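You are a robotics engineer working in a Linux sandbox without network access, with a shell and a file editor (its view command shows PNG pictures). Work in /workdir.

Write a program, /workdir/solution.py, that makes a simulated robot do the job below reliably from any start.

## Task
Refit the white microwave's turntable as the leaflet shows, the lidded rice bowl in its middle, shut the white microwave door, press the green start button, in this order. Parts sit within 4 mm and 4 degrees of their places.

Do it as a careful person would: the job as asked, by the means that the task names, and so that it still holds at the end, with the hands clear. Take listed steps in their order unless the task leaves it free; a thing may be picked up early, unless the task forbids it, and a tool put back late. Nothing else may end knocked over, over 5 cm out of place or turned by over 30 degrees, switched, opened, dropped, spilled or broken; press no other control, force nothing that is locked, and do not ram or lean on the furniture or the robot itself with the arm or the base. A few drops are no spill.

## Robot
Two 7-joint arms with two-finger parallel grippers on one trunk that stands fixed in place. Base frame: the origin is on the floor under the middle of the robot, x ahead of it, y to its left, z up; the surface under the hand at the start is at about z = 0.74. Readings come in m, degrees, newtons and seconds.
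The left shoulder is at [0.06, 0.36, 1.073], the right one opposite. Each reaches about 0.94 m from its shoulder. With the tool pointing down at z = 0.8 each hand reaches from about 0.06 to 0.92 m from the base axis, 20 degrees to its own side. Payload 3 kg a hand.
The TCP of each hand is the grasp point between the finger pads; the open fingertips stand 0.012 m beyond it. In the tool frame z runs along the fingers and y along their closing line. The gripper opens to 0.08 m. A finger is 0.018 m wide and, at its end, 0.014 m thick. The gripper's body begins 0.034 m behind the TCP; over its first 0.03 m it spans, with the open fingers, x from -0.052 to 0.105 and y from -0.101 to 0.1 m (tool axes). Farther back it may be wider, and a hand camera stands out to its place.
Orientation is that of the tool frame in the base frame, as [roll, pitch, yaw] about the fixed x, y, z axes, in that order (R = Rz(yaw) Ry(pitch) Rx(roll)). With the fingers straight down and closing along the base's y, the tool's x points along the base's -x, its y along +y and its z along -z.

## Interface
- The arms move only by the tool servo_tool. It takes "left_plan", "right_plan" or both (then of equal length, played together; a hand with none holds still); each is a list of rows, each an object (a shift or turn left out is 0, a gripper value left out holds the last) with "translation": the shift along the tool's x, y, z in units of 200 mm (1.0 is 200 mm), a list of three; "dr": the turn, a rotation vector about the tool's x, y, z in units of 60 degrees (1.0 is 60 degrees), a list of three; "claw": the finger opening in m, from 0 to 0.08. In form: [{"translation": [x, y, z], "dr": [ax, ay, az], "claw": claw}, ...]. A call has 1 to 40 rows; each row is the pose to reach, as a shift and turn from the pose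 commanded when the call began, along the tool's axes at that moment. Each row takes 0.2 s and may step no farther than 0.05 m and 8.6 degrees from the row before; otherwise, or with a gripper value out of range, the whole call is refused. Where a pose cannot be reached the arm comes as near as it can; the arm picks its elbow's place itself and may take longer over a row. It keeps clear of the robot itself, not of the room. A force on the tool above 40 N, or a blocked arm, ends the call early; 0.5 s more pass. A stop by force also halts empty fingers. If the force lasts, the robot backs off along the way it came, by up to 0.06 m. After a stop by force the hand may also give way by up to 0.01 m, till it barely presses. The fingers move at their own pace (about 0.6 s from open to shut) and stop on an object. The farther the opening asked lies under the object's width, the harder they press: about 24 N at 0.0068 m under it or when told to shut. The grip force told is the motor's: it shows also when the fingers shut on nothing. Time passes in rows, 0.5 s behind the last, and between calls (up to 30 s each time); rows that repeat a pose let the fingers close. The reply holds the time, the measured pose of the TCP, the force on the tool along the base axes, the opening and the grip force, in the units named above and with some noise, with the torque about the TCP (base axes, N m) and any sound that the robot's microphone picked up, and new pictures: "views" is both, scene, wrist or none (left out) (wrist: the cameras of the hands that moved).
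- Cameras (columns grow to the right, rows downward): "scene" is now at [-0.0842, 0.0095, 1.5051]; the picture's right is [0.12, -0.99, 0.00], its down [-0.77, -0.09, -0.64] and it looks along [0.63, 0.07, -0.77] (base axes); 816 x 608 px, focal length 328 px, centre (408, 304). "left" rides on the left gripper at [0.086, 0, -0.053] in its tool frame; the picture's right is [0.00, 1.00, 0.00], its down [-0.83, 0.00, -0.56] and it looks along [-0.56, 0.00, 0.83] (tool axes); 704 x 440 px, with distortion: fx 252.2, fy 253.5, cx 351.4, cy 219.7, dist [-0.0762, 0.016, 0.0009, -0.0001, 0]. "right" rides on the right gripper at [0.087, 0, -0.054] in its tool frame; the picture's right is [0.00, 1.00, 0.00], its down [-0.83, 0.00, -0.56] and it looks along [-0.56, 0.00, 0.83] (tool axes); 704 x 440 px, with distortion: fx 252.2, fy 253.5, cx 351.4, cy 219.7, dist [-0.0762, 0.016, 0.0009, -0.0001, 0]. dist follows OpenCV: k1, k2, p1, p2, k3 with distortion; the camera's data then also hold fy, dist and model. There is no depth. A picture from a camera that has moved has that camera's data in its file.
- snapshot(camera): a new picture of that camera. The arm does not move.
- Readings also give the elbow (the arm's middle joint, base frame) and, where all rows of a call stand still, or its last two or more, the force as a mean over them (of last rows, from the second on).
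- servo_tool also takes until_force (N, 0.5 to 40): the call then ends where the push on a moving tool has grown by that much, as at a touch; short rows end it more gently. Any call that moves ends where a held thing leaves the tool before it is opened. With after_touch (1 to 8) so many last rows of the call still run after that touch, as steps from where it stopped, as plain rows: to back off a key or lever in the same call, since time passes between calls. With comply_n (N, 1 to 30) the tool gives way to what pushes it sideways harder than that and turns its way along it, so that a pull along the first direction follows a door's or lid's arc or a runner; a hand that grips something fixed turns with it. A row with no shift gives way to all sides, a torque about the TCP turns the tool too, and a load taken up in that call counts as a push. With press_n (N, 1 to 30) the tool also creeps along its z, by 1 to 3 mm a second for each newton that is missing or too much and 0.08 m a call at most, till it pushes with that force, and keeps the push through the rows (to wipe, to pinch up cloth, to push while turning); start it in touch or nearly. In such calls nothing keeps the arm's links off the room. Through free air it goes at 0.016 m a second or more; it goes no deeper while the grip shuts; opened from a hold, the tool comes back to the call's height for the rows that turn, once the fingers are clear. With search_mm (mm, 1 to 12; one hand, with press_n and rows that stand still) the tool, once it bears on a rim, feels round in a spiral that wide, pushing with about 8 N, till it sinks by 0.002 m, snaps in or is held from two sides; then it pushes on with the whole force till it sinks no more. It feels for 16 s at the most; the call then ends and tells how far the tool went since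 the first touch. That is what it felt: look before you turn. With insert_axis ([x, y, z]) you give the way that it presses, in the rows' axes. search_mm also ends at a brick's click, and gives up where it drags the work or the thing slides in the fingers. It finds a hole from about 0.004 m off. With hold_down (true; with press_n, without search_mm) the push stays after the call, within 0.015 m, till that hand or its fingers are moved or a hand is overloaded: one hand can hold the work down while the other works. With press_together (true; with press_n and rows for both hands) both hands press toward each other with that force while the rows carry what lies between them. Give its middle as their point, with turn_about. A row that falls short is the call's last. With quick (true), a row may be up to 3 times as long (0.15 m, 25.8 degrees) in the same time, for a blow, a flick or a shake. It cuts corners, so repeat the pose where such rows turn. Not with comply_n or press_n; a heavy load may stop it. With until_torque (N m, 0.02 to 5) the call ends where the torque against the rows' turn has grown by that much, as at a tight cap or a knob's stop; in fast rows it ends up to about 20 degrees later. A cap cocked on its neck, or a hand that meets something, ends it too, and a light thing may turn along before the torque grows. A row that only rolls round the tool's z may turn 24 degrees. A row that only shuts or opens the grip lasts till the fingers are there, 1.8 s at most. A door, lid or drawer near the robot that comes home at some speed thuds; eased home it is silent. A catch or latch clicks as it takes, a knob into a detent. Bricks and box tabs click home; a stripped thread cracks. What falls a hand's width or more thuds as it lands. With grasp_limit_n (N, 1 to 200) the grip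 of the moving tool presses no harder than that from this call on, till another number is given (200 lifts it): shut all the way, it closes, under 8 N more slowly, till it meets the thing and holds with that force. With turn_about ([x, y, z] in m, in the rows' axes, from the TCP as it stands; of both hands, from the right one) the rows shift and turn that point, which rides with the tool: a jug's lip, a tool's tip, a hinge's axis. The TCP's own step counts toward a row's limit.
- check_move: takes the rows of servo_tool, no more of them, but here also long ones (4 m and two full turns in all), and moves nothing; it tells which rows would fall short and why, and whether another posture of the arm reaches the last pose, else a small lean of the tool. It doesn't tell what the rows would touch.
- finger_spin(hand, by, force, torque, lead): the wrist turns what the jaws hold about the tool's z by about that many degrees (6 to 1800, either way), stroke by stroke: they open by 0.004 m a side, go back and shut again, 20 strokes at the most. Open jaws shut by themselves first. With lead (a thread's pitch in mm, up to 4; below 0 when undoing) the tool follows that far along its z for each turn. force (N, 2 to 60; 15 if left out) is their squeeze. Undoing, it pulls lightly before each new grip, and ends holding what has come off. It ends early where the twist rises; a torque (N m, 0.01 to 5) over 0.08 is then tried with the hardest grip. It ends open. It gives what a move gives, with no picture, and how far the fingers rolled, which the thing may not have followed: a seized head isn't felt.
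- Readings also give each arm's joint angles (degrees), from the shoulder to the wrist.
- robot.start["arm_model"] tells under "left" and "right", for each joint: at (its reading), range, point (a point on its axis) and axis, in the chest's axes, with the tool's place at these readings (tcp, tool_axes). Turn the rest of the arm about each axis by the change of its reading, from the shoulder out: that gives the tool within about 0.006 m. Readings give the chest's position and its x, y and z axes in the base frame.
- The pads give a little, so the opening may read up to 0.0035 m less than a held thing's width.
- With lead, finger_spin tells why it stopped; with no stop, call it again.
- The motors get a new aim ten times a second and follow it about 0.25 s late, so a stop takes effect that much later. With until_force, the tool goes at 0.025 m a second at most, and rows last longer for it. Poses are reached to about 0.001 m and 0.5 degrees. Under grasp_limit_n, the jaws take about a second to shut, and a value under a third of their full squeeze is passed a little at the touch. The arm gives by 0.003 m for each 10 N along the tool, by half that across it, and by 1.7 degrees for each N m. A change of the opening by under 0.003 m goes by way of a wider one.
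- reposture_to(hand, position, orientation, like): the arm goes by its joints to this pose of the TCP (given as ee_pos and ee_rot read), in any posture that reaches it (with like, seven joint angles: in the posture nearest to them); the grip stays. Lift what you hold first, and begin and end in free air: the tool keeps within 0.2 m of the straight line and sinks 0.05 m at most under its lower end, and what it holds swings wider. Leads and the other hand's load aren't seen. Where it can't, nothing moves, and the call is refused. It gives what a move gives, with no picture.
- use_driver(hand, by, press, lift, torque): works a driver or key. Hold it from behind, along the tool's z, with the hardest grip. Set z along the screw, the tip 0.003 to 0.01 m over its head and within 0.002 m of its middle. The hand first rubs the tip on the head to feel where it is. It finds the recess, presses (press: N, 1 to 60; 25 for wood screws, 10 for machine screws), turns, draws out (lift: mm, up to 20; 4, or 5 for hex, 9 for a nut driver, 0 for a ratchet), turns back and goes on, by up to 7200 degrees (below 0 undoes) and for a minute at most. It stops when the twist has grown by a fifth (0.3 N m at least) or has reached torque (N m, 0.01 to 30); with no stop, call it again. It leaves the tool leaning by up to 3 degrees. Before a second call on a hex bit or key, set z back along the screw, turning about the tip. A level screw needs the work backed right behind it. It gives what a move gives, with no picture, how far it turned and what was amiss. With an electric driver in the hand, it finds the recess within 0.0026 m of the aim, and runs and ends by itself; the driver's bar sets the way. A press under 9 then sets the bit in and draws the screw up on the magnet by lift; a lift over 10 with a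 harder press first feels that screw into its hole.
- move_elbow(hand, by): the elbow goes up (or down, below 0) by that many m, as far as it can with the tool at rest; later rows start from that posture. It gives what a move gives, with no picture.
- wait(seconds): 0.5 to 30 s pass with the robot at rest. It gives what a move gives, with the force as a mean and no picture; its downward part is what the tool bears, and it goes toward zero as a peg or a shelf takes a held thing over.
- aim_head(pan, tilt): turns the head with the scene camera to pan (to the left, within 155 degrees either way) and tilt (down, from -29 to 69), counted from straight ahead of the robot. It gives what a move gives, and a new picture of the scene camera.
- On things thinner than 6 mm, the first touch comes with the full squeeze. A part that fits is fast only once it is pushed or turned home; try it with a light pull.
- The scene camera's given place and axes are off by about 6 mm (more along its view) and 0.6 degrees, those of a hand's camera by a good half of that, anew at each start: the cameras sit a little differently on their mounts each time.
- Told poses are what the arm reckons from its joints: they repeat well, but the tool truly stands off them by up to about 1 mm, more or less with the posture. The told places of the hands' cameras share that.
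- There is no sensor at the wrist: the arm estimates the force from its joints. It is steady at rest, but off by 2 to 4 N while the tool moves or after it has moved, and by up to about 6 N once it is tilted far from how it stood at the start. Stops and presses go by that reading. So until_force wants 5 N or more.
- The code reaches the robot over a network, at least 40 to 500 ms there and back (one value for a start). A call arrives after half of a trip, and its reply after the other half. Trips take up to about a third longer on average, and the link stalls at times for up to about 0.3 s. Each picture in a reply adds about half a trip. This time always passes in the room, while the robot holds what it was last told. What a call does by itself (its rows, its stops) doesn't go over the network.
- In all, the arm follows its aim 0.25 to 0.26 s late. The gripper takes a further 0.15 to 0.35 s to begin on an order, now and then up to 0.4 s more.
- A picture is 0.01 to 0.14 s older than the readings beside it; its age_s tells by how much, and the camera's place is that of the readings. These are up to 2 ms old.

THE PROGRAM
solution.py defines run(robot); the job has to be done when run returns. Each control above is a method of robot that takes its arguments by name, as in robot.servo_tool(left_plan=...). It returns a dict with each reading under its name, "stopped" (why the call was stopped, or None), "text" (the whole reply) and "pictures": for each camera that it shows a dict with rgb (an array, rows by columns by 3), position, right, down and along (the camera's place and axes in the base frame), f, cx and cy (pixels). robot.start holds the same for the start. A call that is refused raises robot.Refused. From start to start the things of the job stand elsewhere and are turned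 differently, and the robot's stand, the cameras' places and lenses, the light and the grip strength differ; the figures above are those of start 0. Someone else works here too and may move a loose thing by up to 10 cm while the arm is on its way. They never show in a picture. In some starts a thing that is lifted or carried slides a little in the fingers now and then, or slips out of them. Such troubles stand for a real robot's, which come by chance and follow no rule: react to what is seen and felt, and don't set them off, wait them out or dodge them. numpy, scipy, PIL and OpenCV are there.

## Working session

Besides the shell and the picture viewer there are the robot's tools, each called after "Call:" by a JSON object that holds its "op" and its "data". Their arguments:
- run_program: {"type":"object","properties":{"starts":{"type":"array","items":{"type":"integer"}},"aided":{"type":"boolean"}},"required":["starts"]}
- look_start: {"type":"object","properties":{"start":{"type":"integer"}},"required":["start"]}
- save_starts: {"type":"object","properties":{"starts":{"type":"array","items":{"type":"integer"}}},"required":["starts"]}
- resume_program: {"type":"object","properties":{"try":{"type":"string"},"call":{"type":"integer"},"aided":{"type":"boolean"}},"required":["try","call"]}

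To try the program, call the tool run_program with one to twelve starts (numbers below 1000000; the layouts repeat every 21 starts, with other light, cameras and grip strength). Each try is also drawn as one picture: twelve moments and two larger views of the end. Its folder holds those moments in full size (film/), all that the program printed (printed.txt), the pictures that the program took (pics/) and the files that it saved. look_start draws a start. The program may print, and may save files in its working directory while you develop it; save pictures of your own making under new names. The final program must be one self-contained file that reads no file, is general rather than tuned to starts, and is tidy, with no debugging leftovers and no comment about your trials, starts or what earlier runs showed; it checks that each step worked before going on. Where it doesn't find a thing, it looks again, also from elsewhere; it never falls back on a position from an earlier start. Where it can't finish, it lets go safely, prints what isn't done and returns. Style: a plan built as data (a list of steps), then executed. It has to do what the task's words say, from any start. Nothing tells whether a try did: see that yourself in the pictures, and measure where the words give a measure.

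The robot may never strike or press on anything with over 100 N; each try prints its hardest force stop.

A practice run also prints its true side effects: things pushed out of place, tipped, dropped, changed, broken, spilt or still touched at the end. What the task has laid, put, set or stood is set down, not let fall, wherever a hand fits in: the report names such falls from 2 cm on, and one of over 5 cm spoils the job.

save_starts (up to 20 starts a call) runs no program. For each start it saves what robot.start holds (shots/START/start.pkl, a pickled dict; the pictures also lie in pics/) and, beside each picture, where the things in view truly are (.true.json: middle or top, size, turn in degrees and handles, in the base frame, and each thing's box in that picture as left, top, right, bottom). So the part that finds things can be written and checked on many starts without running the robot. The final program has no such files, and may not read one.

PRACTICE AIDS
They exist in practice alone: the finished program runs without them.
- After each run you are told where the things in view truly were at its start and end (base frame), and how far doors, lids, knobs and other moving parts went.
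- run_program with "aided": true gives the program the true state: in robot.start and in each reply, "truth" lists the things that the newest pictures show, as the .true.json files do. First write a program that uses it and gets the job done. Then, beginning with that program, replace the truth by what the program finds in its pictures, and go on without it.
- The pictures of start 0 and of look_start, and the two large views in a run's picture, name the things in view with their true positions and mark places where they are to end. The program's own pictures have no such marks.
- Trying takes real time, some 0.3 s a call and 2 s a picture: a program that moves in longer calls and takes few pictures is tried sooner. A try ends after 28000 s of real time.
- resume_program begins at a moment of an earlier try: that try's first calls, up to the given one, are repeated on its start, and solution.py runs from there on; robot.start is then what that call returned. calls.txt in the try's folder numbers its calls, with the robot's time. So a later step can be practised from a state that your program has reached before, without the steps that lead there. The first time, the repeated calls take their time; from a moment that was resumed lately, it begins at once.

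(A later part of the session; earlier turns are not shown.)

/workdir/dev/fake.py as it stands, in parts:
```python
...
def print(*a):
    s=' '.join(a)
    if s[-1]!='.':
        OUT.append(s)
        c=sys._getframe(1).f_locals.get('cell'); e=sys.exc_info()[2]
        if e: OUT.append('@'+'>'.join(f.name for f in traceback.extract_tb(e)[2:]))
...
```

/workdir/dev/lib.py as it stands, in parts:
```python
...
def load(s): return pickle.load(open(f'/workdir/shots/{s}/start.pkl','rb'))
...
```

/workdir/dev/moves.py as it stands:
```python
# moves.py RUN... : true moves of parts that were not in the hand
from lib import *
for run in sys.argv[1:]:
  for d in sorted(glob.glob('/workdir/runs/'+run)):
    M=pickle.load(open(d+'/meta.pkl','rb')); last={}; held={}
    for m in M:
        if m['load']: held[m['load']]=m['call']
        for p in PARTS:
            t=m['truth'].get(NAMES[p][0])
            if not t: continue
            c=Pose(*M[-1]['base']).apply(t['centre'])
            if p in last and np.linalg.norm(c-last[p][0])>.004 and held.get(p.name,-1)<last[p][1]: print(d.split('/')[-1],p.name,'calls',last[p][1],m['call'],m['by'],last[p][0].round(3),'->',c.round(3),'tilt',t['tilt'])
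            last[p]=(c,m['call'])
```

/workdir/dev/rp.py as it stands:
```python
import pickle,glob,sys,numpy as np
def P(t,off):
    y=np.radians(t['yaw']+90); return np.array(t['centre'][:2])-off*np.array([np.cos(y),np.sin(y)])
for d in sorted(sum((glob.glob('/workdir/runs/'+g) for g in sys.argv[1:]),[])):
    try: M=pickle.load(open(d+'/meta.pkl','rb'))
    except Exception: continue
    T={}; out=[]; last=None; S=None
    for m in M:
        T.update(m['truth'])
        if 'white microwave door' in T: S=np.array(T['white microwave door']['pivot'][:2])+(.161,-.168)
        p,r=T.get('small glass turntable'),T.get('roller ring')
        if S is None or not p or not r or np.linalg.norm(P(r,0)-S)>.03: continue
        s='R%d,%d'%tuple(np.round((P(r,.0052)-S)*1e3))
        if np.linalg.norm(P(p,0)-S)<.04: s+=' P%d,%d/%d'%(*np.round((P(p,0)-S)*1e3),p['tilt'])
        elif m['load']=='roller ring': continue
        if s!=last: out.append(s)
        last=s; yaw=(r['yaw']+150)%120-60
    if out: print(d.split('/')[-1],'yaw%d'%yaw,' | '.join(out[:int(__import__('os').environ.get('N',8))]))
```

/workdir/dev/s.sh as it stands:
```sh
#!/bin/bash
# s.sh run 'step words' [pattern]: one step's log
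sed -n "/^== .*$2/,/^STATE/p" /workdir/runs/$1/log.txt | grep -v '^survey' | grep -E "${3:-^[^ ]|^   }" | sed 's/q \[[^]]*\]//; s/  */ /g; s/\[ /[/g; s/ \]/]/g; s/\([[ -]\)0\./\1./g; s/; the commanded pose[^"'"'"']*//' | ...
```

Call:
{"op": "run_program", "data": {"starts": [60,61,62,63,64,65,66,67,68,69,70,71], "aided": true}}

```text
start 60: the program ran to its end; ended at 909 s after 366 calls; force stops 0; side effects: none; picture: runs/049_start60/film.png
truly, at the start (base frame, m): roller ring middle [0.553, 0.176, 0.747], turned -83.0 degrees; small glass turntable middle [0.718, -0.327, 0.784], turned -83.0 degrees; bowl of lemon rice middle [0.492, -0.024, 0.767], turned -90.0 degrees; splatter lid middle [0.594, -0.167, 0.758], turned -83.0 degrees; drive coupler middle [0.638, 0.011, 0.746], turned -73.0 degrees; white microwave door middle [0.452, 0.265, 0.89], turned to 90.0 degrees (shut 0.0, open 90.0); green start button middle [0.616, -0.135, 0.812], slid to -0.0 (shut 0.0, open 0.003); white microwave time dial middle [0.609, -0.113, 0.89], turned to 0.0 degrees (shut 0.0, open 300.0); red stop button middle [0.616, -0.091, 0.812], slid to -0.0 (shut 0.0, open 0.003); drying stand middle [0.718, -0.327, 0.76], turned -83.0 degrees; turntable leaflet middle [0.767, 0.055, 1.153], turned -90.0 degrees
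truly, at the end (base frame, m): roller ring middle [0.788, 0.109, 0.789], turned -100.0 degrees; small glass turntable middle [0.781, 0.11, 0.8], turned 24.0 degrees; bowl of lemon rice middle [0.781, 0.11, 0.828], turned -9.0 degrees; splatter lid middle [0.781, 0.11, 0.867], turned -15.0 degrees; drive coupler middle [0.778, 0.112, 0.789], turned 45.0 degrees; white microwave door middle [0.633, 0.109, 0.89], turned to -0.0 degrees (shut 0.0, open 90.0); green start button middle [0.616, -0.135, 0.812], slid to -0.0 (shut 0.0, open 0.003); red stop button middle [0.616, -0.091, 0.812], slid to -0.0 (shut 0.0, open 0.003); white microwave time dial middle [0.609, -0.113, 0.89], turned to 0.0 degrees (shut 0.0, open 300.0); drying stand middle [0.716, -0.326, 0.76], turned -84.0 degrees; turntable leaflet middle [0.767, 0.055, 1.153], turned -90.0 degrees
truly, parts that move: white microwave door turns from 0 (shut) to 90 (open) degrees: 90 at the start, -0 to 90 on the way, -0 at the end; green start button slides from 0 (shut) to 3 (open) mm: -0 at the start, -0 to 2.4 on the way, -0 at the end; white microwave time dial turns from 0 (shut) to 300 (open) degrees: 0 at the start, 0 to 0 on the way, 0 at the end; red stop button slides from 0 (shut) to 3 (open) mm: -0 at the start, -0 to -0 on the way, -0 at the end; turntable drive shaft turns from 0 (shut) to 90 (open) degrees: 0 at the start, -1 to 0 on the way, -1 at the end
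put the lid on the bowl: the lid has sagged in the fingers
put the lid on the bowl: the lid has sagged in the fingers
DONE real 2239 s cpu 124

start 61: the program ran to its end; ended at 624 s after 293 calls; force stops 0; side effects: none; picture: runs/049_start61/film.png
truly, at the start (base frame, m): roller ring middle [0.551, 0.171, 0.747], turned -87.0 degrees; small glass turntable middle [0.679, -0.338, 0.784], turned -91.0 degrees; bowl of lemon rice middle [0.492, -0.024, 0.767], turned -90.0 degrees; splatter lid middle [0.579, -0.162, 0.758], turned -91.0 degrees; drive coupler middle [0.591, 0.014, 0.746], turned -57.0 degrees; white microwave door middle [0.452, 0.265, 0.89], turned to 90.0 degrees (shut 0.0, open 90.0); green start button middle [0.616, -0.135, 0.812], slid to -0.0 (shut 0.0, open 0.003); white microwave time dial middle [0.609, -0.113, 0.89], turned to 0.0 degrees (shut 0.0, open 300.0); turntable leaflet middle [0.769, 0.045, 1.153], turned -90.0 degrees; red stop button middle [0.616, -0.091, 0.812], slid to -0.0 (shut 0.0, open 0.003); drying stand middle [0.679, -0.338, 0.76], turned -91.0 degrees
truly, at the end (base frame, m): roller ring middle [0.786, 0.109, 0.789], turned -91.0 degrees; white microwave door middle [0.633, 0.109, 0.89], turned to -0.0 degrees (shut 0.0, open 90.0); green start button middle [0.616, -0.135, 0.812], slid to -0.0 (shut 0.0, open 0.003); red stop button middle [0.616, -0.091, 0.812], slid to -0.0 (shut 0.0, open 0.003); white microwave time dial middle [0.609, -0.113, 0.89], turned to 0.0 degrees (shut 0.0, open 300.0); drying stand middle [0.678, -0.337, 0.76], turned -92.0 degrees; turntable leaflet middle [0.769, 0.045, 1.153], turned -90.0 degrees
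truly, parts that move: white microwave door turns from 0 (shut) to 90 (open) degrees: 90 at the start, -0 to 90 on the way, -0 at the end; green start button slides from 0 (shut) to 3 (open) mm: -0 at the start, -0 to 2.4 on the way, -0 at the end; white microwave time dial turns from 0 (shut) to 300 (open) degrees: 0 at the start, 0 to 0 on the way, 0 at the end; red stop button slides from 0 (shut) to 3 (open) mm: -0 at the start, -0 to -0 on the way, -0 at the end; turntable drive shaft turns from 0 (shut) to 90 (open) degrees: 0 at the start, -0.5 to 0 on the way, -0.5 at the end
DONE real 1406 s cpu 106

start 62: the program ran to its end; ended at 814 s after 419 calls; force stops 0; side effects: none; picture: runs/049_start62/film.png
truly, at the start (base frame, m): roller ring middle [0.474, 0.176, 0.747], turned 135.0 degrees; small glass turntable middle [0.577, -0.351, 0.784], turned -90.0 degrees; bowl of lemon rice middle [0.37, -0.033, 0.767], turned -92.0 degrees; splatter lid middle [0.473, -0.177, 0.758], turned -90.0 degrees; drive coupler middle [0.506, -0.049, 0.746], turned -94.0 degrees; white microwave door middle [0.352, 0.265, 0.89], turned to 90.0 degrees (shut 0.0, open 90.0); green start button middle [0.516, -0.135, 0.812], slid to -0.0 (shut 0.0, open 0.003); turntable leaflet middle [0.673, 0.045, 1.153], turned -92.0 degrees; white microwave time dial middle [0.509, -0.113, 0.89], turned to 0.0 degrees (shut 0.0, open 300.0); red stop button middle [0.516, -0.091, 0.812], slid to -0.0 (shut 0.0, open 0.003); drying stand middle [0.577, -0.351, 0.76], turned -90.0 degrees
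truly, at the end (base frame, m): roller ring middle [0.679, 0.106, 0.789], turned 150.0 degrees; drive coupler middle [0.679, 0.107, 0.789], turned 155.0 degrees; white microwave door middle [0.533, 0.109, 0.89], turned to -0.0 degrees (shut 0.0, open 90.0); green start button middle [0.516, -0.135, 0.812], slid to -0.0 (shut 0.0, open 0.003); red stop button middle [0.516, -0.091, 0.812], slid to -0.0 (shut 0.0, open 0.003); white microwave time dial middle [0.509, -0.113, 0.89], turned to 0.0 degrees (shut 0.0, open 300.0); drying stand middle [0.574, -0.35, 0.76], turned -91.0 degrees; turntable leaflet middle [0.673, 0.045, 1.153], turned -92.0 degrees
truly, parts that move: white microwave door turns from 0 (shut) to 90 (open) degrees: 90 at the start, -0 to 90 on the way, -0 at the end; green start button slides from 0 (shut) to 3 (open) mm: -0 at the start, -0 to 2.5 on the way, -0 at the end; white microwave time dial turns from 0 (shut) to 300 (open) degrees: 0 at the start, 0 to 0 on the way, 0 at the end; red stop button slides from 0 (shut) to 3 (open) mm: -0 at the start, -0 to -0 on the way, -0 at the end; turntable drive shaft turns from 0 (shut) to 90 (open) degrees: 0 at the start, -0.2 to 0 on the way, -0.2 at the end
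put the drive coupler on the shaft: the right arm did not get through: stopped (right hand): the held thing left the tool; the commanded pose is now the measured one
put the drive coupler on the shaft: the left arm could not take up its posture
DONE real 2061 s cpu 173

start 63: the program ran to its end; ended at 656 s after 300 calls; force stops 0; side effects: none; picture: runs/049_start63/film.png
truly, at the start (base frame, m): roller ring middle [0.498, 0.214, 0.747], turned -86.0 degrees; small glass turntable middle [0.643, -0.276, 0.784], turned -85.0 degrees; bowl of lemon rice middle [0.442, 0.026, 0.767], turned -90.0 degrees; splatter lid middle [0.525, -0.112, 0.758], turned -85.0 degrees; drive coupler middle [0.513, 0.175, 0.746], turned -93.0 degrees; white microwave door middle [0.402, 0.315, 0.89], turned to 90.0 degrees (shut 0.0, open 90.0); green start button middle [0.566, -0.085, 0.812], slid to -0.0 (shut 0.0, open 0.003); white microwave time dial middle [0.559, -0.063, 0.89], turned to 0.0 degrees (shut 0.0, open 300.0); red stop button middle [0.566, -0.041, 0.812], slid to -0.0 (shut 0.0, open 0.003); turntable leaflet middle [0.717, 0.105, 1.153], turned -90.0 degrees; drying stand middle [0.643, -0.276, 0.76], turned -85.0 degrees
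truly, at the end (base frame, m): roller ring middle [0.737, 0.159, 0.789], turned -101.0 degrees; drive coupler middle [0.729, 0.163, 0.789], turned 37.0 degrees; white microwave door middle [0.583, 0.159, 0.89], turned to -0.0 degrees (shut 0.0, open 90.0); green start button middle [0.566, -0.085, 0.812], slid to -0.0 (shut 0.0, open 0.003); red stop button middle [0.566, -0.041, 0.812], slid to -0.0 (shut 0.0, open 0.003); white microwave time dial middle [0.559, -0.063, 0.89], turned to 0.0 degrees (shut 0.0, open 300.0); drying stand middle [0.643, -0.276, 0.76], turned -86.0 degrees; turntable leaflet middle [0.717, 0.105, 1.153], turned -90.0 degrees
truly, parts that move: white microwave door turns from 0 (shut) to 90 (open) degrees: 90 at the start, -0 to 90 on the way, -0 at the end; green start button slides from 0 (shut) to 3 (open) mm: -0 at the start, -0 to 2.5 on the way, -0 at the end; white microwave time dial turns from 0 (shut) to 300 (open) degrees: 0 at the start, 0 to 0 on the way, 0 at the end; red stop button slides from 0 (shut) to 3 (open) mm: -0 at the start, -0 to -0 on the way, -0 at the end; turntable drive shaft turns from 0 (shut) to 90 (open) degrees: 0 at the start, 0 to 0 on the way, 0 at the end
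put the drive coupler on the shaft: the drive coupler is no longer where it was
put the lid on the bowl: the lid has sagged in the fingers
DONE real 1550 s cpu 102

start 64: the program ran to its end; ended at 640 s after 330 calls; force stops 0; side effects: none; picture: runs/049_start64/film.png
truly, at the start (base frame, m): roller ring middle [0.495, 0.232, 0.747], turned -84.0 degrees; small glass turntable middle [0.638, -0.291, 0.784], turned -93.0 degrees; bowl of lemon rice middle [0.442, 0.026, 0.767], turned -90.0 degrees; splatter lid middle [0.544, -0.112, 0.758], turned -93.0 degrees; drive coupler middle [0.533, 0.124, 0.746], turned -86.0 degrees; white microwave door middle [0.402, 0.315, 0.89], turned to 90.0 degrees (shut 0.0, open 90.0); green start button middle [0.566, -0.085, 0.812], slid to -0.0 (shut 0.0, open 0.003); white microwave time dial middle [0.559, -0.063, 0.89], turned to 0.0 degrees (shut 0.0, open 300.0); red stop button middle [0.566, -0.041, 0.812], slid to -0.0 (shut 0.0, open 0.003); turntable leaflet middle [0.766, 0.098, 1.153], turned -93.0 degrees; drying stand middle [0.638, -0.291, 0.76], turned -93.0 degrees
truly, at the end (base frame, m): roller ring middle [0.738, 0.16, 0.789], turned -90.0 degrees; drive coupler middle [0.734, 0.159, 0.789], turned -109.0 degrees; white microwave door middle [0.583, 0.159, 0.89], turned to -0.0 degrees (shut 0.0, open 90.0); green start button middle [0.566, -0.085, 0.812], slid to -0.0 (shut 0.0, open 0.003); red stop button middle [0.566, -0.041, 0.812], slid to -0.0 (shut 0.0, open 0.003); white microwave time dial middle [0.559, -0.063, 0.89], turned to 0.0 degrees (shut 0.0, open 300.0); drying stand middle [0.635, -0.291, 0.76], turned -95.0 degrees; turntable leaflet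 middle [0.766, 0.098, 1.153], turned -93.0 degrees
truly, parts that move: white microwave door turns from 0 (shut) to 90 (open) degrees: 90 at the start, -0 to 90 on the way, -0 at the end; green start button slides from 0 (shut) to 3 (open) mm: -0 at the start, -0 to 2.4 on the way, -0 at the end; white microwave time dial turns from 0 (shut) to 300 (open) degrees: 0 at the start, 0 to 0 on the way, 0 at the end; red stop button slides from 0 (shut) to 3 (open) mm: -0 at the start, -0 to -0 on the way, -0 at the end; turntable drive shaft turns from 0 (shut) to 90 (open) degrees: 0 at the start, 0 to 0.1 on the way, 0.1 at the end
put the lid on the bowl: the lid has sagged in the fingers
DONE real 1491 s cpu 101

start 65: the program ran to its end; ended at 690 s after 306 calls; force stops 0; side effects: none; picture: runs/049_start65/film.png
truly, at the start (base frame, m): roller ring middle [0.539, 0.183, 0.747], turned -85.0 degrees; small glass turntable middle [0.673, -0.325, 0.784], turned -84.0 degrees; bowl of lemon rice middle [0.492, -0.024, 0.767], turned -90.0 degrees; splatter lid middle [0.553, -0.163, 0.758], turned -84.0 degrees; drive coupler middle [0.559, 0.186, 0.746], turned -98.0 degrees; white microwave door middle [0.452, 0.265, 0.89], turned to 90.0 degrees (shut 0.0, open 90.0); green start button middle [0.616, -0.135, 0.812], slid to -0.0 (shut 0.0, open 0.003); turntable leaflet middle [0.792, 0.049, 1.153], turned -91.0 degrees; white microwave time dial middle [0.609, -0.113, 0.89], turned to 0.0 degrees (shut 0.0, open 300.0); drying stand middle [0.673, -0.325, 0.76], turned -84.0 degrees; red stop button middle [0.616, -0.091, 0.812], slid to -0.0 (shut 0.0, open 0.003)
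truly, at the end (base frame, m): roller ring middle [0.785, 0.109, 0.789], turned -100.0 degrees; drive coupler middle [0.778, 0.112, 0.789], turned 50.0 degrees; white microwave door middle [0.633, 0.109, 0.89], turned to -0.0 degrees (shut 0.0, open 90.0); green start button middle [0.616, -0.135, 0.812], slid to -0.0 (shut 0.0, open 0.003); red stop button middle [0.616, -0.091, 0.812], slid to -0.0 (shut 0.0, open 0.003); white microwave time dial middle [0.609, -0.113, 0.89], turned to 0.0 degrees (shut 0.0, open 300.0); drying stand middle [0.672, -0.325, 0.76], turned -85.0 degrees; turntable leaflet middle [0.792, 0.049, 1.153], turned -91.0 degrees
truly, parts that move: white microwave door turns from 0 (shut) to 90 (open) degrees: 90 at the start, -0 to 90 on the way, -0 at the end; green start button slides from 0 (shut) to 3 (open) mm: -0 at the start, -0 to 2.5 on the way, -0 at the end; white microwave time dial turns from 0 (shut) to 300 (open) degrees: 0 at the start, 0 to 0 on the way, 0 at the end; red stop button slides from 0 (shut) to 3 (open) mm: -0 at the start, -0 to -0 on the way, -0 at the end; turntable drive shaft turns from 0 (shut) to 90 (open) degrees: 0 at the start, -0.2 to 0 on the way, -0.2 at the end
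lay the roller ring in its track: the roller ring has slipped
DONE real 1661 s cpu 103

start 66: the program ran to its end; ended at 589 s after 264 calls; force stops 0; side effects: none; picture: runs/049_start66/film.png
truly, at the start (base frame, m): roller ring middle [0.524, 0.179, 0.747], turned -78.0 degrees; small glass turntable middle [0.67, -0.351, 0.784], turned -97.0 degrees; bowl of lemon rice middle [0.492, -0.024, 0.767], turned -90.0 degrees; splatter lid middle [0.589, -0.165, 0.758], turned -97.0 degrees; drive coupler middle [0.613, 0.028, 0.746], turned -92.0 degrees; white microwave door middle [0.452, 0.265, 0.89], turned to 90.0 degrees (shut 0.0, open 90.0); green start button middle [0.616, -0.135, 0.812], slid to -0.0 (shut 0.0, open 0.003); white microwave time dial middle [0.609, -0.113, 0.89], turned to 0.0 degrees (shut 0.0, open 300.0); turntable leaflet middle [0.767, 0.055, 1.153], turned -90.0 degrees; red stop button middle [0.616, -0.091, 0.812], slid to -0.0 (shut 0.0, open 0.003); drying stand middle [0.67, -0.351, 0.76], turned -97.0 degrees
truly, at the end (base frame, m): roller ring middle [0.788, 0.108, 0.789], turned -90.0 degrees; white microwave door middle [0.633, 0.109, 0.89], turned to -0.0 degrees (shut 0.0, open 90.0); green start button middle [0.616, -0.135, 0.812], slid to -0.0 (shut 0.0, open 0.003); red stop button middle [0.616, -0.091, 0.812], slid to -0.0 (shut 0.0, open 0.003); white microwave time dial middle [0.609, -0.113, 0.89], turned to 0.0 degrees (shut 0.0, open 300.0); drying stand middle [0.669, -0.35, 0.76], turned -99.0 degrees; turntable leaflet middle [0.767, 0.055, 1.153], turned -90.0 degrees
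truly, parts that move: white microwave door turns from 0 (shut) to 90 (open) degrees: 90 at the start, 0 to 90 on the way, -0 at the end; green start button slides from 0 (shut) to 3 (open) mm: -0 at the start, -0 to 2.6 on the way, -0 at the end; white microwave time dial turns from 0 (shut) to 300 (open) degrees: 0 at the start, 0 to 0 on the way, 0 at the end; red stop button slides from 0 (shut) to 3 (open) mm: -0 at the start, -0 to -0 on the way, -0 at the end; turntable drive shaft turns from 0 (shut) to 90 (open) degrees: 0 at the start, 0 to 0 on the way, -0 at the end
DONE real 1304 s cpu 81

start 67: the program ran to its end; ended at 610 s after 274 calls; force stops 0; side effects: none; picture: runs/049_start67/film.png
truly, at the start (base frame, m): roller ring middle [0.552, 0.161, 0.747], turned -84.0 degrees; small glass turntable middle [0.658, -0.345, 0.784], turned -93.0 degrees; bowl of lemon rice middle [0.492, -0.024, 0.767], turned -90.0 degrees; splatter lid middle [0.564, -0.166, 0.758], turned -93.0 degrees; drive coupler middle [0.602, 0.0, 0.746], turned -73.0 degrees; white microwave door middle [0.452, 0.265, 0.89], turned to 90.0 degrees (shut 0.0, open 90.0); green start button middle [0.616, -0.135, 0.812], slid to -0.0 (shut 0.0, open 0.003); white microwave time dial middle [0.609, -0.113, 0.89], turned to 0.0 degrees (shut 0.0, open 300.0); turntable leaflet middle [0.769, 0.049, 1.153], turned -92.0 degrees; red stop button middle [0.616, -0.091, 0.812], slid to -0.0 (shut 0.0, open 0.003); drying stand middle [0.658, -0.345, 0.76], turned -93.0 degrees
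truly, at the end (base frame, m): drive coupler middle [0.779, 0.113, 0.789], turned 41.0 degrees; white microwave door middle [0.633, 0.109, 0.89], turned to -0.0 degrees (shut 0.0, open 90.0); green start button middle [0.616, -0.135, 0.812], slid to -0.0 (shut 0.0, open 0.003); red stop button middle [0.616, -0.091, 0.812], slid to -0.0 (shut 0.0, open 0.003); white microwave time dial middle [0.609, -0.113, 0.89], turned to 0.0 degrees (shut 0.0, open 300.0); drying stand middle [0.656, -0.344, 0.76], turned -94.0 degrees; turntable drive shaft middle [0.781, 0.11, 0.787], turned to 111.1 degrees (shut 0.0, open 90.0); turntable leaflet middle [0.769, 0.049, 1.153], turned -92.0 degrees
truly, parts that move: white microwave door turns from 0 (shut) to 90 (open) degrees: 90 at the start, 0 to 90 on the way, -0 at the end; green start button slides from 0 (shut) to 3 (open) mm: -0 at the start, -0 to 2.6 on the way, -0 at the end; white microwave time dial turns from 0 (shut) to 300 (open) degrees: 0 at the start, 0 to 0 on the way, 0 at the end; red stop button slides from 0 (shut) to 3 (open) mm: -0 at the start, -0 to -0 on the way, -0 at the end; turntable drive shaft turns from 0 (shut) to 90 (open) degrees: 0 at the start, 0 to 111.1 on the way, 111.1 at the end
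put the drive coupler on the shaft: the drive coupler is no longer where it was
DONE real 1450 s cpu 108

start 68: the program ran to its end; ended at 461 s after 238 calls; force stops 0; side effects: none; picture: runs/049_start68/film.png
truly, at the start (base frame, m): roller ring middle [0.574, 0.146, 0.747], turned 60.0 degrees; small glass turntable middle [0.637, -0.397, 0.784], turned -98.0 degrees; bowl of lemon rice middle [0.525, -0.058, 0.767], turned -83.0 degrees; splatter lid middle [0.558, -0.211, 0.758], turned -98.0 degrees; drive coupler middle [0.442, -0.212, 0.746], turned -107.0 degrees; white microwave door middle [0.452, 0.215, 0.89], turned to 90.0 degrees (shut 0.0, open 90.0); green start button middle [0.616, -0.185, 0.812], slid to -0.0 (shut 0.0, open 0.003); turntable leaflet middle [0.767, 0.005, 1.153], turned -90.0 degrees; white microwave time dial middle [0.609, -0.163, 0.89], turned to 0.0 degrees (shut 0.0, open 300.0); drying stand middle [0.637, -0.397, 0.76], turned -98.0 degrees; red stop button middle [0.616, -0.141, 0.812], slid to -0.0 (shut 0.0, open 0.003)
truly, at the end (base frame, m): white microwave door middle [0.633, 0.06, 0.89], turned to -0.0 degrees (shut 0.0, open 90.0); green start button middle [0.616, -0.185, 0.812], slid to -0.0 (shut 0.0, open 0.003); red stop button middle [0.616, -0.141, 0.812], slid to -0.0 (shut 0.0, open 0.003); white microwave time dial middle [0.609, -0.163, 0.89], turned to 0.0 degrees (shut 0.0, open 300.0); drying stand middle [0.636, -0.397, 0.76], turned -99.0 degrees; turntable leaflet middle [0.767, 0.005, 1.153], turned -90.0 degrees
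truly, parts that move: white microwave door turns from 0 (shut) to 90 (open) degrees: 90 at the start, -0 to 90 on the way, -0 at the end; green start button slides from 0 (shut) to 3 (open) mm: -0 at the start, -0 to 2.4 on the way, -0 at the end; white microwave time dial turns from 0 (shut) to 300 (open) degrees: 0 at the start, 0 to 0 on the way, 0 at the end; red stop button slides from 0 (shut) to 3 (open) mm: -0 at the start, -0 to -0 on the way, -0 at the end; turntable drive shaft turns from 0 (shut) to 90 (open) degrees: 0 at the start, 0 to 0.1 on the way, 0 at the end
DONE real 1034 s cpu 70

start 69: the program ran to its end; ended at 549 s after 292 calls; force stops 0; side effects: none; picture: runs/049_start69/film.png
truly, at the start (base frame, m): roller ring middle [0.546, 0.067, 0.747], turned -85.0 degrees; small glass turntable middle [0.672, -0.423, 0.784], turned -82.0 degrees; bowl of lemon rice middle [0.492, -0.124, 0.767], turned -90.0 degrees; splatter lid middle [0.545, -0.266, 0.758], turned -82.0 degrees; drive coupler middle [0.625, 0.003, 0.746], turned -118.0 degrees; white microwave door middle [0.452, 0.165, 0.89], turned to 90.0 degrees (shut 0.0, open 90.0); green start button middle [0.616, -0.235, 0.812], slid to -0.0 (shut 0.0, open 0.003); turntable leaflet middle [0.791, -0.06, 1.153], turned -91.0 degrees; white microwave time dial middle [0.609, -0.213, 0.89], turned to 0.0 degrees (shut 0.0, open 300.0); red stop button middle [0.616, -0.191, 0.812], slid to -0.0 (shut 0.0, open 0.003); drying stand middle [0.672, -0.423, 0.76], turned -82.0 degrees
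truly, at the end (base frame, m): drive coupler middle [0.779, 0.013, 0.789], turned 32.0 degrees; white microwave door middle [0.633, 0.009, 0.89], turned to -0.0 degrees (shut 0.0, open 90.0); green start button middle [0.616, -0.235, 0.812], slid to -0.0 (shut 0.0, open 0.003); red stop button middle [0.616, -0.191, 0.812], slid to -0.0 (shut 0.0, open 0.003); white microwave time dial middle [0.609, -0.213, 0.89], turned to 0.0 degrees (shut 0.0, open 300.0); drying stand middle [0.671, -0.422, 0.76], turned -82.0 degrees; turntable drive shaft middle [0.781, 0.01, 0.787], turned to 100.8 degrees (shut 0.0, open 90.0); turntable leaflet middle [0.791, -0.06, 1.153], turned -91.0 degrees
truly, parts that move: white microwave door turns from 0 (shut) to 90 (open) degrees: 90 at the start, 0 to 90 on the way, -0 at the end; green start button slides from 0 (shut) to 3 (open) mm: -0 at the start, -0 to 2.5 on the way, -0 at the end; white microwave time dial turns from 0 (shut) to 300 (open) degrees: 0 at the start, 0 to 0 on the way, 0 at the end; red stop button slides from 0 (shut) to 3 (open) mm: -0 at the start, -0 to -0 on the way, -0 at the end; turntable drive shaft turns from 0 (shut) to 90 (open) degrees: 0 at the start, -0.1 to 100.8 on the way, 100.8 at the end
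DONE real 1283 s cpu 93

start 70: the program ran to its end; ended at 778 s after 357 calls; force stops 0; side effects: none; picture: runs/049_start70/film.png
truly, at the start (base frame, m): roller ring middle [0.533, 0.115, 0.747], turned -82.0 degrees; small glass turntable middle [0.609, -0.381, 0.784], turned -90.0 degrees; bowl of lemon rice middle [0.442, -0.074, 0.767], turned -90.0 degrees; splatter lid middle [0.506, -0.207, 0.758], turned -90.0 degrees; drive coupler middle [0.59, 0.02, 0.746], turned -82.0 degrees; white microwave door middle [0.402, 0.215, 0.89], turned to 90.0 degrees (shut 0.0, open 90.0); green start button middle [0.566, -0.185, 0.812], slid to -0.0 (shut 0.0, open 0.003); white microwave time dial middle [0.559, -0.163, 0.89], turned to 0.0 degrees (shut 0.0, open 300.0); turntable leaflet middle [0.725, -0.004, 1.153], turned -89.0 degrees; red stop button middle [0.566, -0.141, 0.812], slid to -0.0 (shut 0.0, open 0.003); drying stand middle [0.609, -0.381, 0.76], turned -90.0 degrees
truly, at the end (base frame, m): roller ring middle [0.735, 0.059, 0.789], turned -110.0 degrees; drive coupler middle [0.729, 0.063, 0.789], turned 37.0 degrees; white microwave door middle [0.583, 0.059, 0.89], turned to -0.0 degrees (shut 0.0, open 90.0); green start button middle [0.566, -0.185, 0.812], slid to -0.0 (shut 0.0, open 0.003); red stop button middle [0.566, -0.141, 0.812], slid to -0.0 (shut 0.0, open 0.003); white microwave time dial middle [0.559, -0.163, 0.89], turned to 0.0 degrees (shut 0.0, open 300.0); drying stand middle [0.608, -0.38, 0.76], turned -91.0 degrees; turntable leaflet middle [0.725, -0.004, 1.153], turned -89.0 degrees
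truly, parts that move: white microwave door turns from 0 (shut) to 90 (open) degrees: 90 at the start, -0 to 90 on the way, -0 at the end; green start button slides from 0 (shut) to 3 (open) mm: -0 at the start, -0 to 2.5 on the way, -0 at the end; white microwave time dial turns from 0 (shut) to 300 (open) degrees: 0 at the start, 0 to 0 on the way, 0 at the end; red stop button slides from 0 (shut) to 3 (open) mm: -0 at the start, -0 to -0 on the way, -0 at the end; turntable drive shaft turns from 0 (shut) to 90 (open) degrees: 0 at the start, -0.3 to 0 on the way, -0.3 at the end
put the drive coupler on the shaft: the hand met something on its way to the drive coupler
lay the roller ring in its track: the roller ring has slipped
DONE real 1863 s cpu 132

start 71: the program ran to its end; ended at 493 s after 259 calls; force stops 0; side effects: none; picture: runs/049_start71/film.png
truly, at the start (base frame, m): roller ring middle [0.523, 0.13, 0.747], turned -67.0 degrees; small glass turntable middle [0.6, -0.401, 0.784], turned -94.0 degrees; bowl of lemon rice middle [0.431, -0.073, 0.767], turned -94.0 degrees; splatter lid middle [0.508, -0.221, 0.758], turned -94.0 degrees; drive coupler middle [0.57, -0.086, 0.746], turned -143.0 degrees; white microwave door middle [0.402, 0.215, 0.89], turned to 90.0 degrees (shut 0.0, open 90.0); green start button middle [0.566, -0.185, 0.812], slid to -0.0 (shut 0.0, open 0.003); turntable leaflet middle [0.742, -0.008, 1.153], turned -90.0 degrees; white microwave time dial middle [0.559, -0.163, 0.89], turned to 0.0 degrees (shut 0.0, open 300.0); red stop button middle [0.566, -0.141, 0.812], slid to -0.0 (shut 0.0, open 0.003); drying stand middle [0.6, -0.401, 0.76], turned -94.0 degrees
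truly, at the end (base frame, m): white microwave door middle [0.583, 0.059, 0.89], turned to -0.0 degrees (shut 0.0, open 90.0); green start button middle [0.566, -0.185, 0.812], slid to -0.0 (shut 0.0, open 0.003); red stop button middle [0.566, -0.141, 0.812], slid to -0.0 (shut 0.0, open 0.003); white microwave time dial middle [0.559, -0.163, 0.89], turned to 0.0 degrees (shut 0.0, open 300.0); drying stand middle [0.597, -0.399, 0.76], turned -96.0 degrees; turntable leaflet middle [0.742, -0.008, 1.153], turned -90.0 degrees
truly, parts that move: white microwave door turns from 0 (shut) to 90 (open) degrees: 90 at the start, -0 to 90 on the way, -0 at the end; green start button slides from 0 (shut) to 3 (open) mm: -0 at the start, -0 to 2.5 on the way, -0 at the end; white microwave time dial turns from 0 (shut) to 300 (open) degrees: 0 at the start, 0 to 0 on the way, 0 at the end; red stop button slides from 0 (shut) to 3 (open) mm: -0 at the start, -0 to -0 on the way, -0 at the end; turntable drive shaft turns from 0 (shut) to 90 (open) degrees: 0 at the start, -0.3 to 0 on the way, -0.3 at the end
DONE real 1159 s cpu 94
```

```bash
cd /workdir/dev; cat > ends.py <<'E'
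# ends.py RUNGLOB: last true offsets (mm from shaft) of all parts
import pickle,glob,sys,numpy as np
N=(('drive coupler',.004),('roller ring',.0052),('small glass turntable',0),('bowl of lemon rice',0),('splatter lid',0))
for d in sorted(sum((glob.glob('/workdir/runs/'+g) for g in sys.argv[1:]),[])):
    M=pickle.load(open(d+'/meta.pkl','rb')); T={}
    for m in M: T.update(m['truth'])
    S=np.array(T['white microwave door']['pivot'][:2])+(.161,-.168); o=[]
    for n,off in N:
        t=T[n]; y=np.radians(t['yaw']+90); p=(np.array(t['centre'][:2])-off*np.array([np.cos(y),np.sin(y)])-S)*1e3
        o.append('%s %4.0f,%2.0f z%.3f/%d #%d'%(n[-4:],*p,t['centre'][2],t['tilt'],t['call']))
    print(d.split('/')[-1],' | '.join(o))
E
python3 ends.py '049_*' '048_*'; N=20 python3 rp.py '049_*'; python3 moves.py '049_*' | grep -v "pivot\|inspect\|'seat'"; for s in 62 70; do ./s.sh 049_start$s coupler; done
```

```text
048_start23 pler   -0,-0 z0.789/0 #297 | ring   -1, 1 z0.789/0 #297 | able    0,-0 z0.800/0 #297 | rice    1,-0 z0.828/0 #297 |  lid    1,-0 z0.867/0 #297
048_start24 pler    0,-1 z0.789/0 #230 | ring    1,-2 z0.789/0 #230 | able    0, 1 z0.800/0 #230 | rice    1, 1 z0.828/0 #230 |  lid    1, 1 z0.867/0 #230
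048_start27 pler  -22, 3 z0.791/161 #251 | ring -242,56 z0.747/0 #251 | able -109,-433 z0.784/0 #251 | rice -289,-134 z0.767/0 #251 |  lid -236,-276 z0.758/0 #251
048_start33 pler   -1,-0 z0.789/0 #338 | ring   -2, 1 z0.789/0 #338 | able   -3,-1 z0.800/0 #338 | rice   -5, 2 z0.828/0 #338 |  lid   -5, 2 z0.867/0 #338
048_start37 pler   -1,-0 z0.789/0 #345 | ring   -1,-0 z0.789/0 #345 | able   -2, 0 z0.800/0 #345 | rice   -5, 0 z0.828/0 #345 |  lid   -5, 0 z0.867/0 #345
048_start41 pler    0,-1 z0.789/0 #404 | ring    1, 1 z0.789/0 #404 | able   -1,-1 z0.800/0 #404 | rice   -1,-1 z0.828/0 #404 |  lid   -1,-1 z0.867/0 #404
048_start43 pler   -1,-0 z0.789/0 #99 | ring -252,133 z0.747/0 #99 | able  -93,-451 z0.784/0 #99 | rice -289,-134 z0.767/0 #99 |  lid -187,-272 z0.758/0 #99
048_start47 pler    0, 0 z0.789/0 #233 | ring    1,-2 z0.789/0 #233 | able    1, 0 z0.800/0 #233 | rice    2, 2 z0.828/0 #233 |  lid    2, 2 z0.867/0 #233
048_start49 pler   -1,-0 z0.789/0 #302 | ring   -0,-1 z0.789/0 #302 | able    2,-1 z0.800/0 #302 | rice    2,-1 z0.828/0 #302 |  lid    2,-1 z0.867/0 #302
048_start55 pler    0, 1 z0.789/0 #274 | ring    3, 1 z0.789/0 #274 | able   -3, 0 z0.800/0 #274 | rice   -1, 0 z0.828/0 #274 |  lid   -1, 0 z0.867/0 #274
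048_start56 pler   -0,-0 z0.789/0 #395 | ring    1, 1 z0.789/0 #395 | able   -1, 0 z0.800/0 #395 | rice    0,-1 z0.828/0 #395 |  lid    0,-1 z0.867/0 #395
048_start59 pler    0, 0 z0.789/0 #332 | ring   -2,-0 z0.789/0 #332 | able    2, 0 z0.800/0 #332 | rice    1, 0 z0.828/0 #332 |  lid    1, 0 z0.867/0 #332
049_start60 pler   -1,-0 z0.789/0 #363 | ring    2,-0 z0.789/0 #363 | able    0,-0 z0.800/0 #363 | rice    1,-0 z0.828/0 #363 |  lid    1,-1 z0.867/0 #363
049_start61 pler   -1,-0 z0.789/0 #290 | ring   -0,-1 z0.789/0 #290 | able   -2,-1 z0.800/0 #290 | rice   -2,-1 z0.828/0 #290 |  lid   -2,-1 z0.867/0 #290
049_start62 pler    0,-1 z0.789/0 #416 | ring    1, 1 z0.789/0 #416 | able    2,-0 z0.800/0 #416 | rice    1, 1 z0.828/0 #416 |  lid    0, 1 z0.867/0 #416
049_start63 pler   -1,-0 z0.789/0 #297 | ring    1,-0 z0.789/0 #297 | able    1,-1 z0.800/0 #297 | rice    1,-2 z0.828/0 #297 |  lid    1,-2 z0.867/0 #297
049_start64 pler    0,-0 z0.789/0 #327 | ring    2, 0 z0.789/0 #327 | able    2,-1 z0.800/0 #327 | rice    2, 0 z0.828/0 #327 |  lid    2, 0 z0.867/0 #327
049_start65 pler   -1,-1 z0.789/0 #303 | ring   -1,-0 z0.789/0 #303 | able    1,-1 z0.800/0 #303 | rice    0, 1 z0.828/0 #303 |  lid    0, 1 z0.867/0 #303
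049_start66 pler    0,-1 z0.789/0 #261 | ring    2,-2 z0.789/0 #261 | able    1,-1 z0.800/0 #261 | rice    0,-0 z0.828/0 #261 |  lid    0,-0 z0.867/0 #261
049_start67 pler   -1,-0 z0.789/0 #271 | ring   -1,-0 z0.789/0 #271 | able   -1,-1 z0.800/0 #271 | rice    1,-0 z0.828/0 #271 |  lid    1,-0 z0.867/0 #271
049_start68 pler    0, 0 z0.789/0 #235 | ring    4,-1 z0.789/0 #235 | able    0,-2 z0.800/0 #235 | rice    2,-1 z0.828/0 #235 |  lid    2,-1 z0.867/0 #235
049_start69 pler   -1,-0 z0.789/0 #289 | ring   -0,-2 z0.789/0 #289 | able   -1, 0 z0.800/0 #289 | rice    0, 2 z0.828/0 #289 |  lid    0, 2 z0.867/0 #289
049_start70 pler   -1,-1 z0.789/0 #354 | ring   -1, 1 z0.789/0 #354 | able    1,-1 z0.800/0 #354 | rice    1, 0 z0.828/0 #354 |  lid    1, 0 z0.867/0 #354
049_start71 pler    0,-1 z0.789/0 #256 | ring    2,-1 z0.789/0 #256 | able    2, 0 z0.800/0 #256 | rice    1, 1 z0.828/0 #256 |  lid    2, 1 z0.867/0 #256
049_start60 yaw-10 R-1,-1 | R0,0 | R0,0 P-7,0/12 | R3,-2 P-12,5/8 | R2,-2 P5,0/7 | R0,-2 P5,0/2 | R-5,-1 P-1,0/0 | R-2,0 P2,0/0 | R-1,0 P-3,0/0 | R2,0 P0,0/0
049_start61 yaw-1 R0,2 | R-1,-1 | R0,0 | R0,0 P-10,0/14 | R4,0 P-13,1/8 | R4,0 P2,-1/7 | R2,0 P2,0/2 | R0,-1 P-2,-1/0 | R0,-1 P-1,-1/0 | R0,-1 P-2,-1/0
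049_start62 yaw0 R2,0 | R1,1 | R1,1 P-12,-1/17 | R6,1 P-13,-2/8 | R5,1 P3,-1/7 | R4,1 P4,-1/2 | R-3,1 P-3,-1/0 | R1,1 P2,-1/0 | R1,1 P2,0/0
049_start63 yaw-11 R-1,1 | R-1,1 P-9,-1/12 | R3,0 P-12,0/7 | R3,0 P2,-2/7 | R2,0 P3,-1/2 | R1,0 P1,-1/0
049_start64 yaw0 R-1,3 | R0,-1 | R1,0 | R1,0 P-12,-1/13 | R4,0 P-15,-1/8 | R4,0 P5,1/7 | R2,0 P4,1/2 | R2,0 P2,-2/0 | R2,0 P2,-1/0
049_start65 yaw-10 R-1,3 | R3,4 | R1,1 | R1,1 P-16,1/18 | R3,-1 P-10,1/7 | R2,-1 P3,-2/7 | R0,-1 P0,-1/3 | R-5,0 P-3,-2/0 | R-1,0 P1,-1/0
049_start66 yaw0 R0,-2 | R1,-2 | R1,-2 P-10,0/11 | R4,-2 P-11,1/7 | R3,-2 P4,-1/7 | R2,-2 P5,-1/2 | R2,-2 P1,-1/0
049_start67 yaw-11 R0,1 | R0,1 P-11,0/14 | R3,0 P-12,2/8 | R3,0 P4,0/7 | R1,0 P4,0/2 | R-4,0 P0,-1/0 | R-1,0 P3,-1/0 | R-1,0 P-1,-1/0
049_start68 yaw0 R0,-3 | R2,-1 | R2,-1 P-7,-3/13 | R6,-1 P-12,-2/8 | R5,-1 P4,-2/7 | R4,-1 P5,-2/2 | R4,-1 P0,-2/0
049_start69 yaw-1 R-3,-4 | R-1,-1 | R-1,-1 P-9,-1/16 | R4,-2 P-13,1/7 | R3,-2 P3,-1/7 | R1,-2 P4,0/2 | R0,-2 P2,0/0 | R0,-2 P-1,-1/0 | R0,-2 P-1,0/0
049_start70 yaw-20 R-1,1 | R-2,0 | R-1,3 | R-1,3 P-9,-1/14 | R-1,3 P-10,1/7 | R-1,3 P3,-1/8 | R-3,3 P4,0/2 | R-4,3 P1,0/0 | R-2,1 P3,-2/0 | R-1,1 P1,-1/0
049_start71 yaw10 R-1,-1 | R-1,-1 P-14,1/19 | R3,-1 P-9,-1/7 | R3,-1 P2,1/7 | R2,-1 P4,0/2 | R2,-1 P1,0/0 | R2,-1 P2,0/0
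049_start63 drive coupler calls 16 18 ['watch', 'confirm'] [-0.218  0.015  0.746] -> [-0.24   0.101  0.746] tilt 0
049_start67 drive coupler calls 34 36 ['watch', 'confirm'] [-0.18  -0.111  0.746] -> [-0.257 -0.122  0.746] tilt 0
049_start69 roller ring calls 22 26 ['watch', 'fetch'] [-0.236  0.057  0.747] -> [-0.24   0.055  0.747] tilt 0
049_start70 roller ring calls 33 37 ['watch', 'fetch'] [-0.198  0.054  0.747] -> [-0.21   0.069  0.747] tilt 0
== put the drive coupler on the shaft
trip NONE [-.178 -.159 .74] -4 tilt 0
trip right h-64 d64 w .0086 drag [. .] to [-.34 -.24 .74] 0 cost 10.7 7s
confirm [.0013 -.0015 .] .73 ERR [2.2 .3 .5] 2 true [-.312 -.145 .74] yaw -2 tilt 0
confirm [.0007 . .] .8 ERR [1.8 .3 .5] -0 true [-.311 -.145 .74] yaw 0 tilt 0
load [.0068 .0003 .0049] tilt 5.5 .79 ERR [2.4 .6 -.4] 1 true [-.307 -.147 .825] yaw -3 tilt 5
load [-.0002 .0003 .0002] tilt 5.7 .79 ERR [2.2 1.4 -.5] 2 true [-.344 -.203 .82] yaw -2 tilt 5
trip right h-65 d64 w .0086 drag [. .] to [-.34 -.08 .74] -20 cost 11.5 5s
trip right h-65 d64 w .0086 drag [. .] to [-.34 -.24 .74] 0 cost 11.0 6s
confirm [-.0008 -.0025 .] .84 ERR [1. -1. -.] -0 true [-.18 -.16 .74] yaw -4 tilt 0
confirm [.0009 -.0029 .] .64 ERR [2.2 -2.9 -.] 2 true [-.18 -.16 .74] yaw -4 tilt 0
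load [.0001 .0069 -.0072] tilt 3.8 .46 ERR [.8 5.1 -7.] 1 true [-.18 -.159 .802] yaw -2 tilt 0
put the drive coupler on the shaft: the right arm did not get through: stopped (right hand): the held thing left the tool
trip NONE [-.346 -.133 .74] 44 tilt 0
trip left h44 d40 w .0337 drag [. .] to [. . .783] 20 cost 3.8 0s
confirm [.0009 -.0007 .] .73 ERR [1.6 1.1 .5] 3 true [-.342 -.2 .74] yaw -3 tilt 0
confirm [-. -.0001 .] .81 ERR [1.5 .9 .5] 3 true [-.342 -.2 .74] yaw -3 tilt 0
load [.0065 .0024 .0053] tilt 5.2 .75 ERR [2.2 1.8 -.3] 5 true [-.338 -.201 .825] yaw -6 tilt 5
load [.0001 .0005 -.0003] tilt 5.7 .75 ERR [2.5 1.4 .1] 5 true [-.224 -.123 .82] yaw -6 tilt 5
trip left h42 d40 w .0337 drag [. .] to [. . .783] 20 cost 3.6 0s
confirm [.0007 -.0012 .] .81 ERR [.9 1.1 -.] -0 true [-.346 -.136 .74] yaw 163 tilt 0
confirm [-.0001 -.0001 .] .69 ERR [.8 1. -.] -0 true [-.346 -.136 .74] yaw 163 tilt 0
load [.0015 -.0002 .0021] tilt 4.1 .61 ERR [.4 .9 1.2] 2 true [-.345 -.136 .804] yaw 163 tilt 1
put the drive coupler on the shaft: the left arm could not take up its posture
trip left h43 d40 w .0337 drag [. .] to [. . .783] 20 cost 6.8 0s
confirm [.0009 -.0013 .] .81 ERR [1.3 .9 -.] 0 true [-.345 -.136 .74] yaw 163 tilt 0
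confirm [-.0003 .0001 .] .71 ERR [.9 1. -.] 0 true [-.345 -.136 .74] yaw 163 tilt 0
load [.0004 . .0019] tilt 1.8 .59 ERR [.9 .6 1.7] 2 true [-.345 -.136 .803] yaw 163 tilt 0
load [-.0001 .0004 -.0006] tilt 3.2 .84 ERR [.7 .2 1.3] -0 true [-.199 -. .801] yaw 139 tilt 1
load [.0003 -.0007 .0024] tilt 3.4 .61 ERR [1.3 -. 4.] 0 true [-.039 . .799] yaw 140 tilt 1
goal [.0002 -.0006 .783]
height .003505439436747526 True
inspect drive coupler [-.0001 -.0004 .783] 20 .68 ERR [1.1 1.3 -.] 1 true [-.001 -.002 .783] yaw 139 tilt 0
STATE 2 call 167 t 355.6 
== set the glass turntable on the coupler
trip right h-23 d-5 w .008 drag [. .] to [. . .796] 24 cost 2.9 0s
confirm [.0009 -.0005 .] .56 ERR [1.6 .7 -.] 0 true [-.104 -.462 .78] yaw 0 tilt 0
load [-.0012 .0003 .0032] tilt 4.7 .54 ERR [1.1 1.4 1.6] -3 true [-.089 -.469 .903] yaw 0 tilt 5
load [-.0012 .0009 -.0043] tilt 16.2 .46 ERR [3.5 3.3 .9] 1 true [-.013 -.002 .831] yaw 26 tilt 17  ring [-.6 -.5] coupler 139 F [2.2 .7 -2.5]
load [-.0036 -.002 .0009] tilt 7.6 .71 ERR [.3 1.3 1.4] -0 true [-.014 -.003 .808] yaw 27 tilt 8  ring [4.4 -.5] coupler 139 F [-.4 .7 .9]
load [.0011 -.0004 .0029] tilt 6.9 .74 ERR [.9 1.2 1.] -0 true [.002 -.002 .808] yaw 27 tilt 7  ring [3.4 -.5] coupler 139 F [.1 -.3 .8]
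load [.0015 .0004 -.001] tilt 1.8 .75 ERR [1.1 1.5 1.1] 3 true [.003 -.002 .799] yaw 27 tilt 2  ring [2.4 -.5] coupler 139 F [2. .1 5.1]
inspect roller ring [-.0049 . .7826] 0 .5 ERR [-.3 .5 .6] -0 true [-.005 -.001 .782] yaw -120 tilt 0
inspect glass turntable [-.0015 -.0004 .796] 27 .55 ERR [2.7 1.6 -.] -0 true [-.004 -.002 .796] yaw 27 tilt 0
STATE 4 call 304 t 609.5 
== put the drive coupler on the shaft
trip right h-10 d70 w .03 drag [-.02 -.02] to [-.34 -.04 .74] 0 cost 13.1 5s
trip right h-10 d58 w .03 drag [-.02 -.02] to [-.34 -.24 .74] 0 cost 11.4 5s
confirm [-.0016 -.0006 .] .88 ERR [.5 -.8 -.1] 0 true [-.146 -.041 .74] yaw 8 tilt 0
confirm [-.0003 -.0001 .] .76 ERR [.2 -.9 -.1] -1 true [-.146 -.041 .74] yaw 8 tilt 0
put the drive coupler on the shaft: the hand met something on its way to the drive coupler
trip right h-10 d73 w .03 drag [-.02 -.02] to [-.34 -.04 .74] 0 cost 15.7 5s
trip right h-10 d58 w .03 drag [-.02 -.02] to [-.34 -.24 .74] 0 cost 15.1 6s
confirm [-.0009 -. .] .85 ERR [.9 -.2 -.1] -1 true [-.146 -.041 .74] yaw 8 tilt 0
confirm [.0008 . .] .79 ERR [1.7 -.2 -.1] -1 true [-.146 -.041 .74] yaw 8 tilt 0
moved roller ring [-.2127 .0693 .74] ERR [3. .2 -.1] 1 true [-.216 .069 .74] yaw 1 tilt 0
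load [-.0007 .0024 -.0002] tilt 2.9 .66 ERR [1.8 -.1 -.9] -1 true [-.167 -.059 .802] yaw 16 tilt 2
load [-.0008 .001 .0008] tilt 2.1 .69 ERR [1.4 -.3 -.1] 1 true [-.342 -.039 .804] yaw 0 tilt 2
trip left h0 d40 w .0337 drag [. .] to [. . .783] 20 cost 3.8 0s
confirm [-.003 -.0004 .] .85 ERR [-1.4 . -.1] 1 true [-.342 -.039 .74] yaw -1 tilt 0
confirm [-.0001 .0002 .] .75 ERR [-1.5 .2 -.1] 1 true [-.342 -.039 .74] yaw -1 tilt 0
load [-. .0002 .0001] tilt 1.5 .6 ERR [-1.4 .8 -.1] 0 true [-.342 -.039 .803] yaw -1 tilt 1
load [-.0042 -.0011 .0004] tilt 1.6 .86 ERR [-1.7 .2 .7] -0 true [-.201 -.001 .802] yaw 20 tilt 0
load [.0002 -.0002 .0021] tilt 1.9 .63 ERR [-1.8 .3 3.2] 1 true [-.036 . .8] yaw 19 tilt 0
goal [-.0034 .0006 .783]
height .0029214041664351598 True
inspect drive coupler [-.0008 -.0002 .783] 19 .71 ERR [.9 -.7 -.1] -0 true [-.002 . .783] yaw 19 tilt 0
STATE 2 call 97 t 236.8 
== set the glass turntable on the coupler
trip right h-20 d-5 w .008 drag [. .] to [. . .796] 24 cost 2.8 1s
confirm [-.0007 -.0002 .] .61 ERR [.2 -.6 -.1] 1 true [-.12 -.441 .78] yaw 0 tilt 0
load [.0004 .0005 .0085] tilt 1.1 .66 ERR [. -.3 .] 1 true [-.102 -.448 .909] yaw 0 tilt 1
load [-.0024 .0001 .0003] tilt 13.7 .65 ERR [-.3 -.1 -.2] 2 true [-.01 -. .838] yaw 21 tilt 14  ring [-1.9 3.5] coupler 19 F [-1.1 1.3 -5.6]
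load [-.0014 .0009 -.0005] tilt 7.3 .68 ERR [.2 -.5 .4] 1 true [-.011 .002 .808] yaw 22 tilt 7  ring [-1.9 3.5] coupler 19 F [-1.2 2.1 -.2]
load [-.0001 -.0001 .0008] tilt 7.6 .64 ERR [-.6 . .1] -0 true [.002 -. .807] yaw 22 tilt 8  ring [-1.9 3.5] coupler 19 F [-.9 3.5 -1.9]
load [.0014 -. -.0026] tilt 2.1 .68 ERR [-.5 -1. -.4] 1 true [.003 .001 .799] yaw 23 tilt 2  ring [-3.9 3.5] coupler 19 F [.3 -.6 5.2]
inspect roller ring [-.004 .0027 .7826] -21 .47 ERR [.9 -.8 .5] -1 true [-.005 .004 .782] yaw -20 tilt 0
inspect glass turntable [.0028 .0005 .796] 23 .57 ERR [2.8 -.3 -.1] -0 true [. .001 .796] yaw 23 tilt 0
STATE 4 call 239 t 523.0 
```

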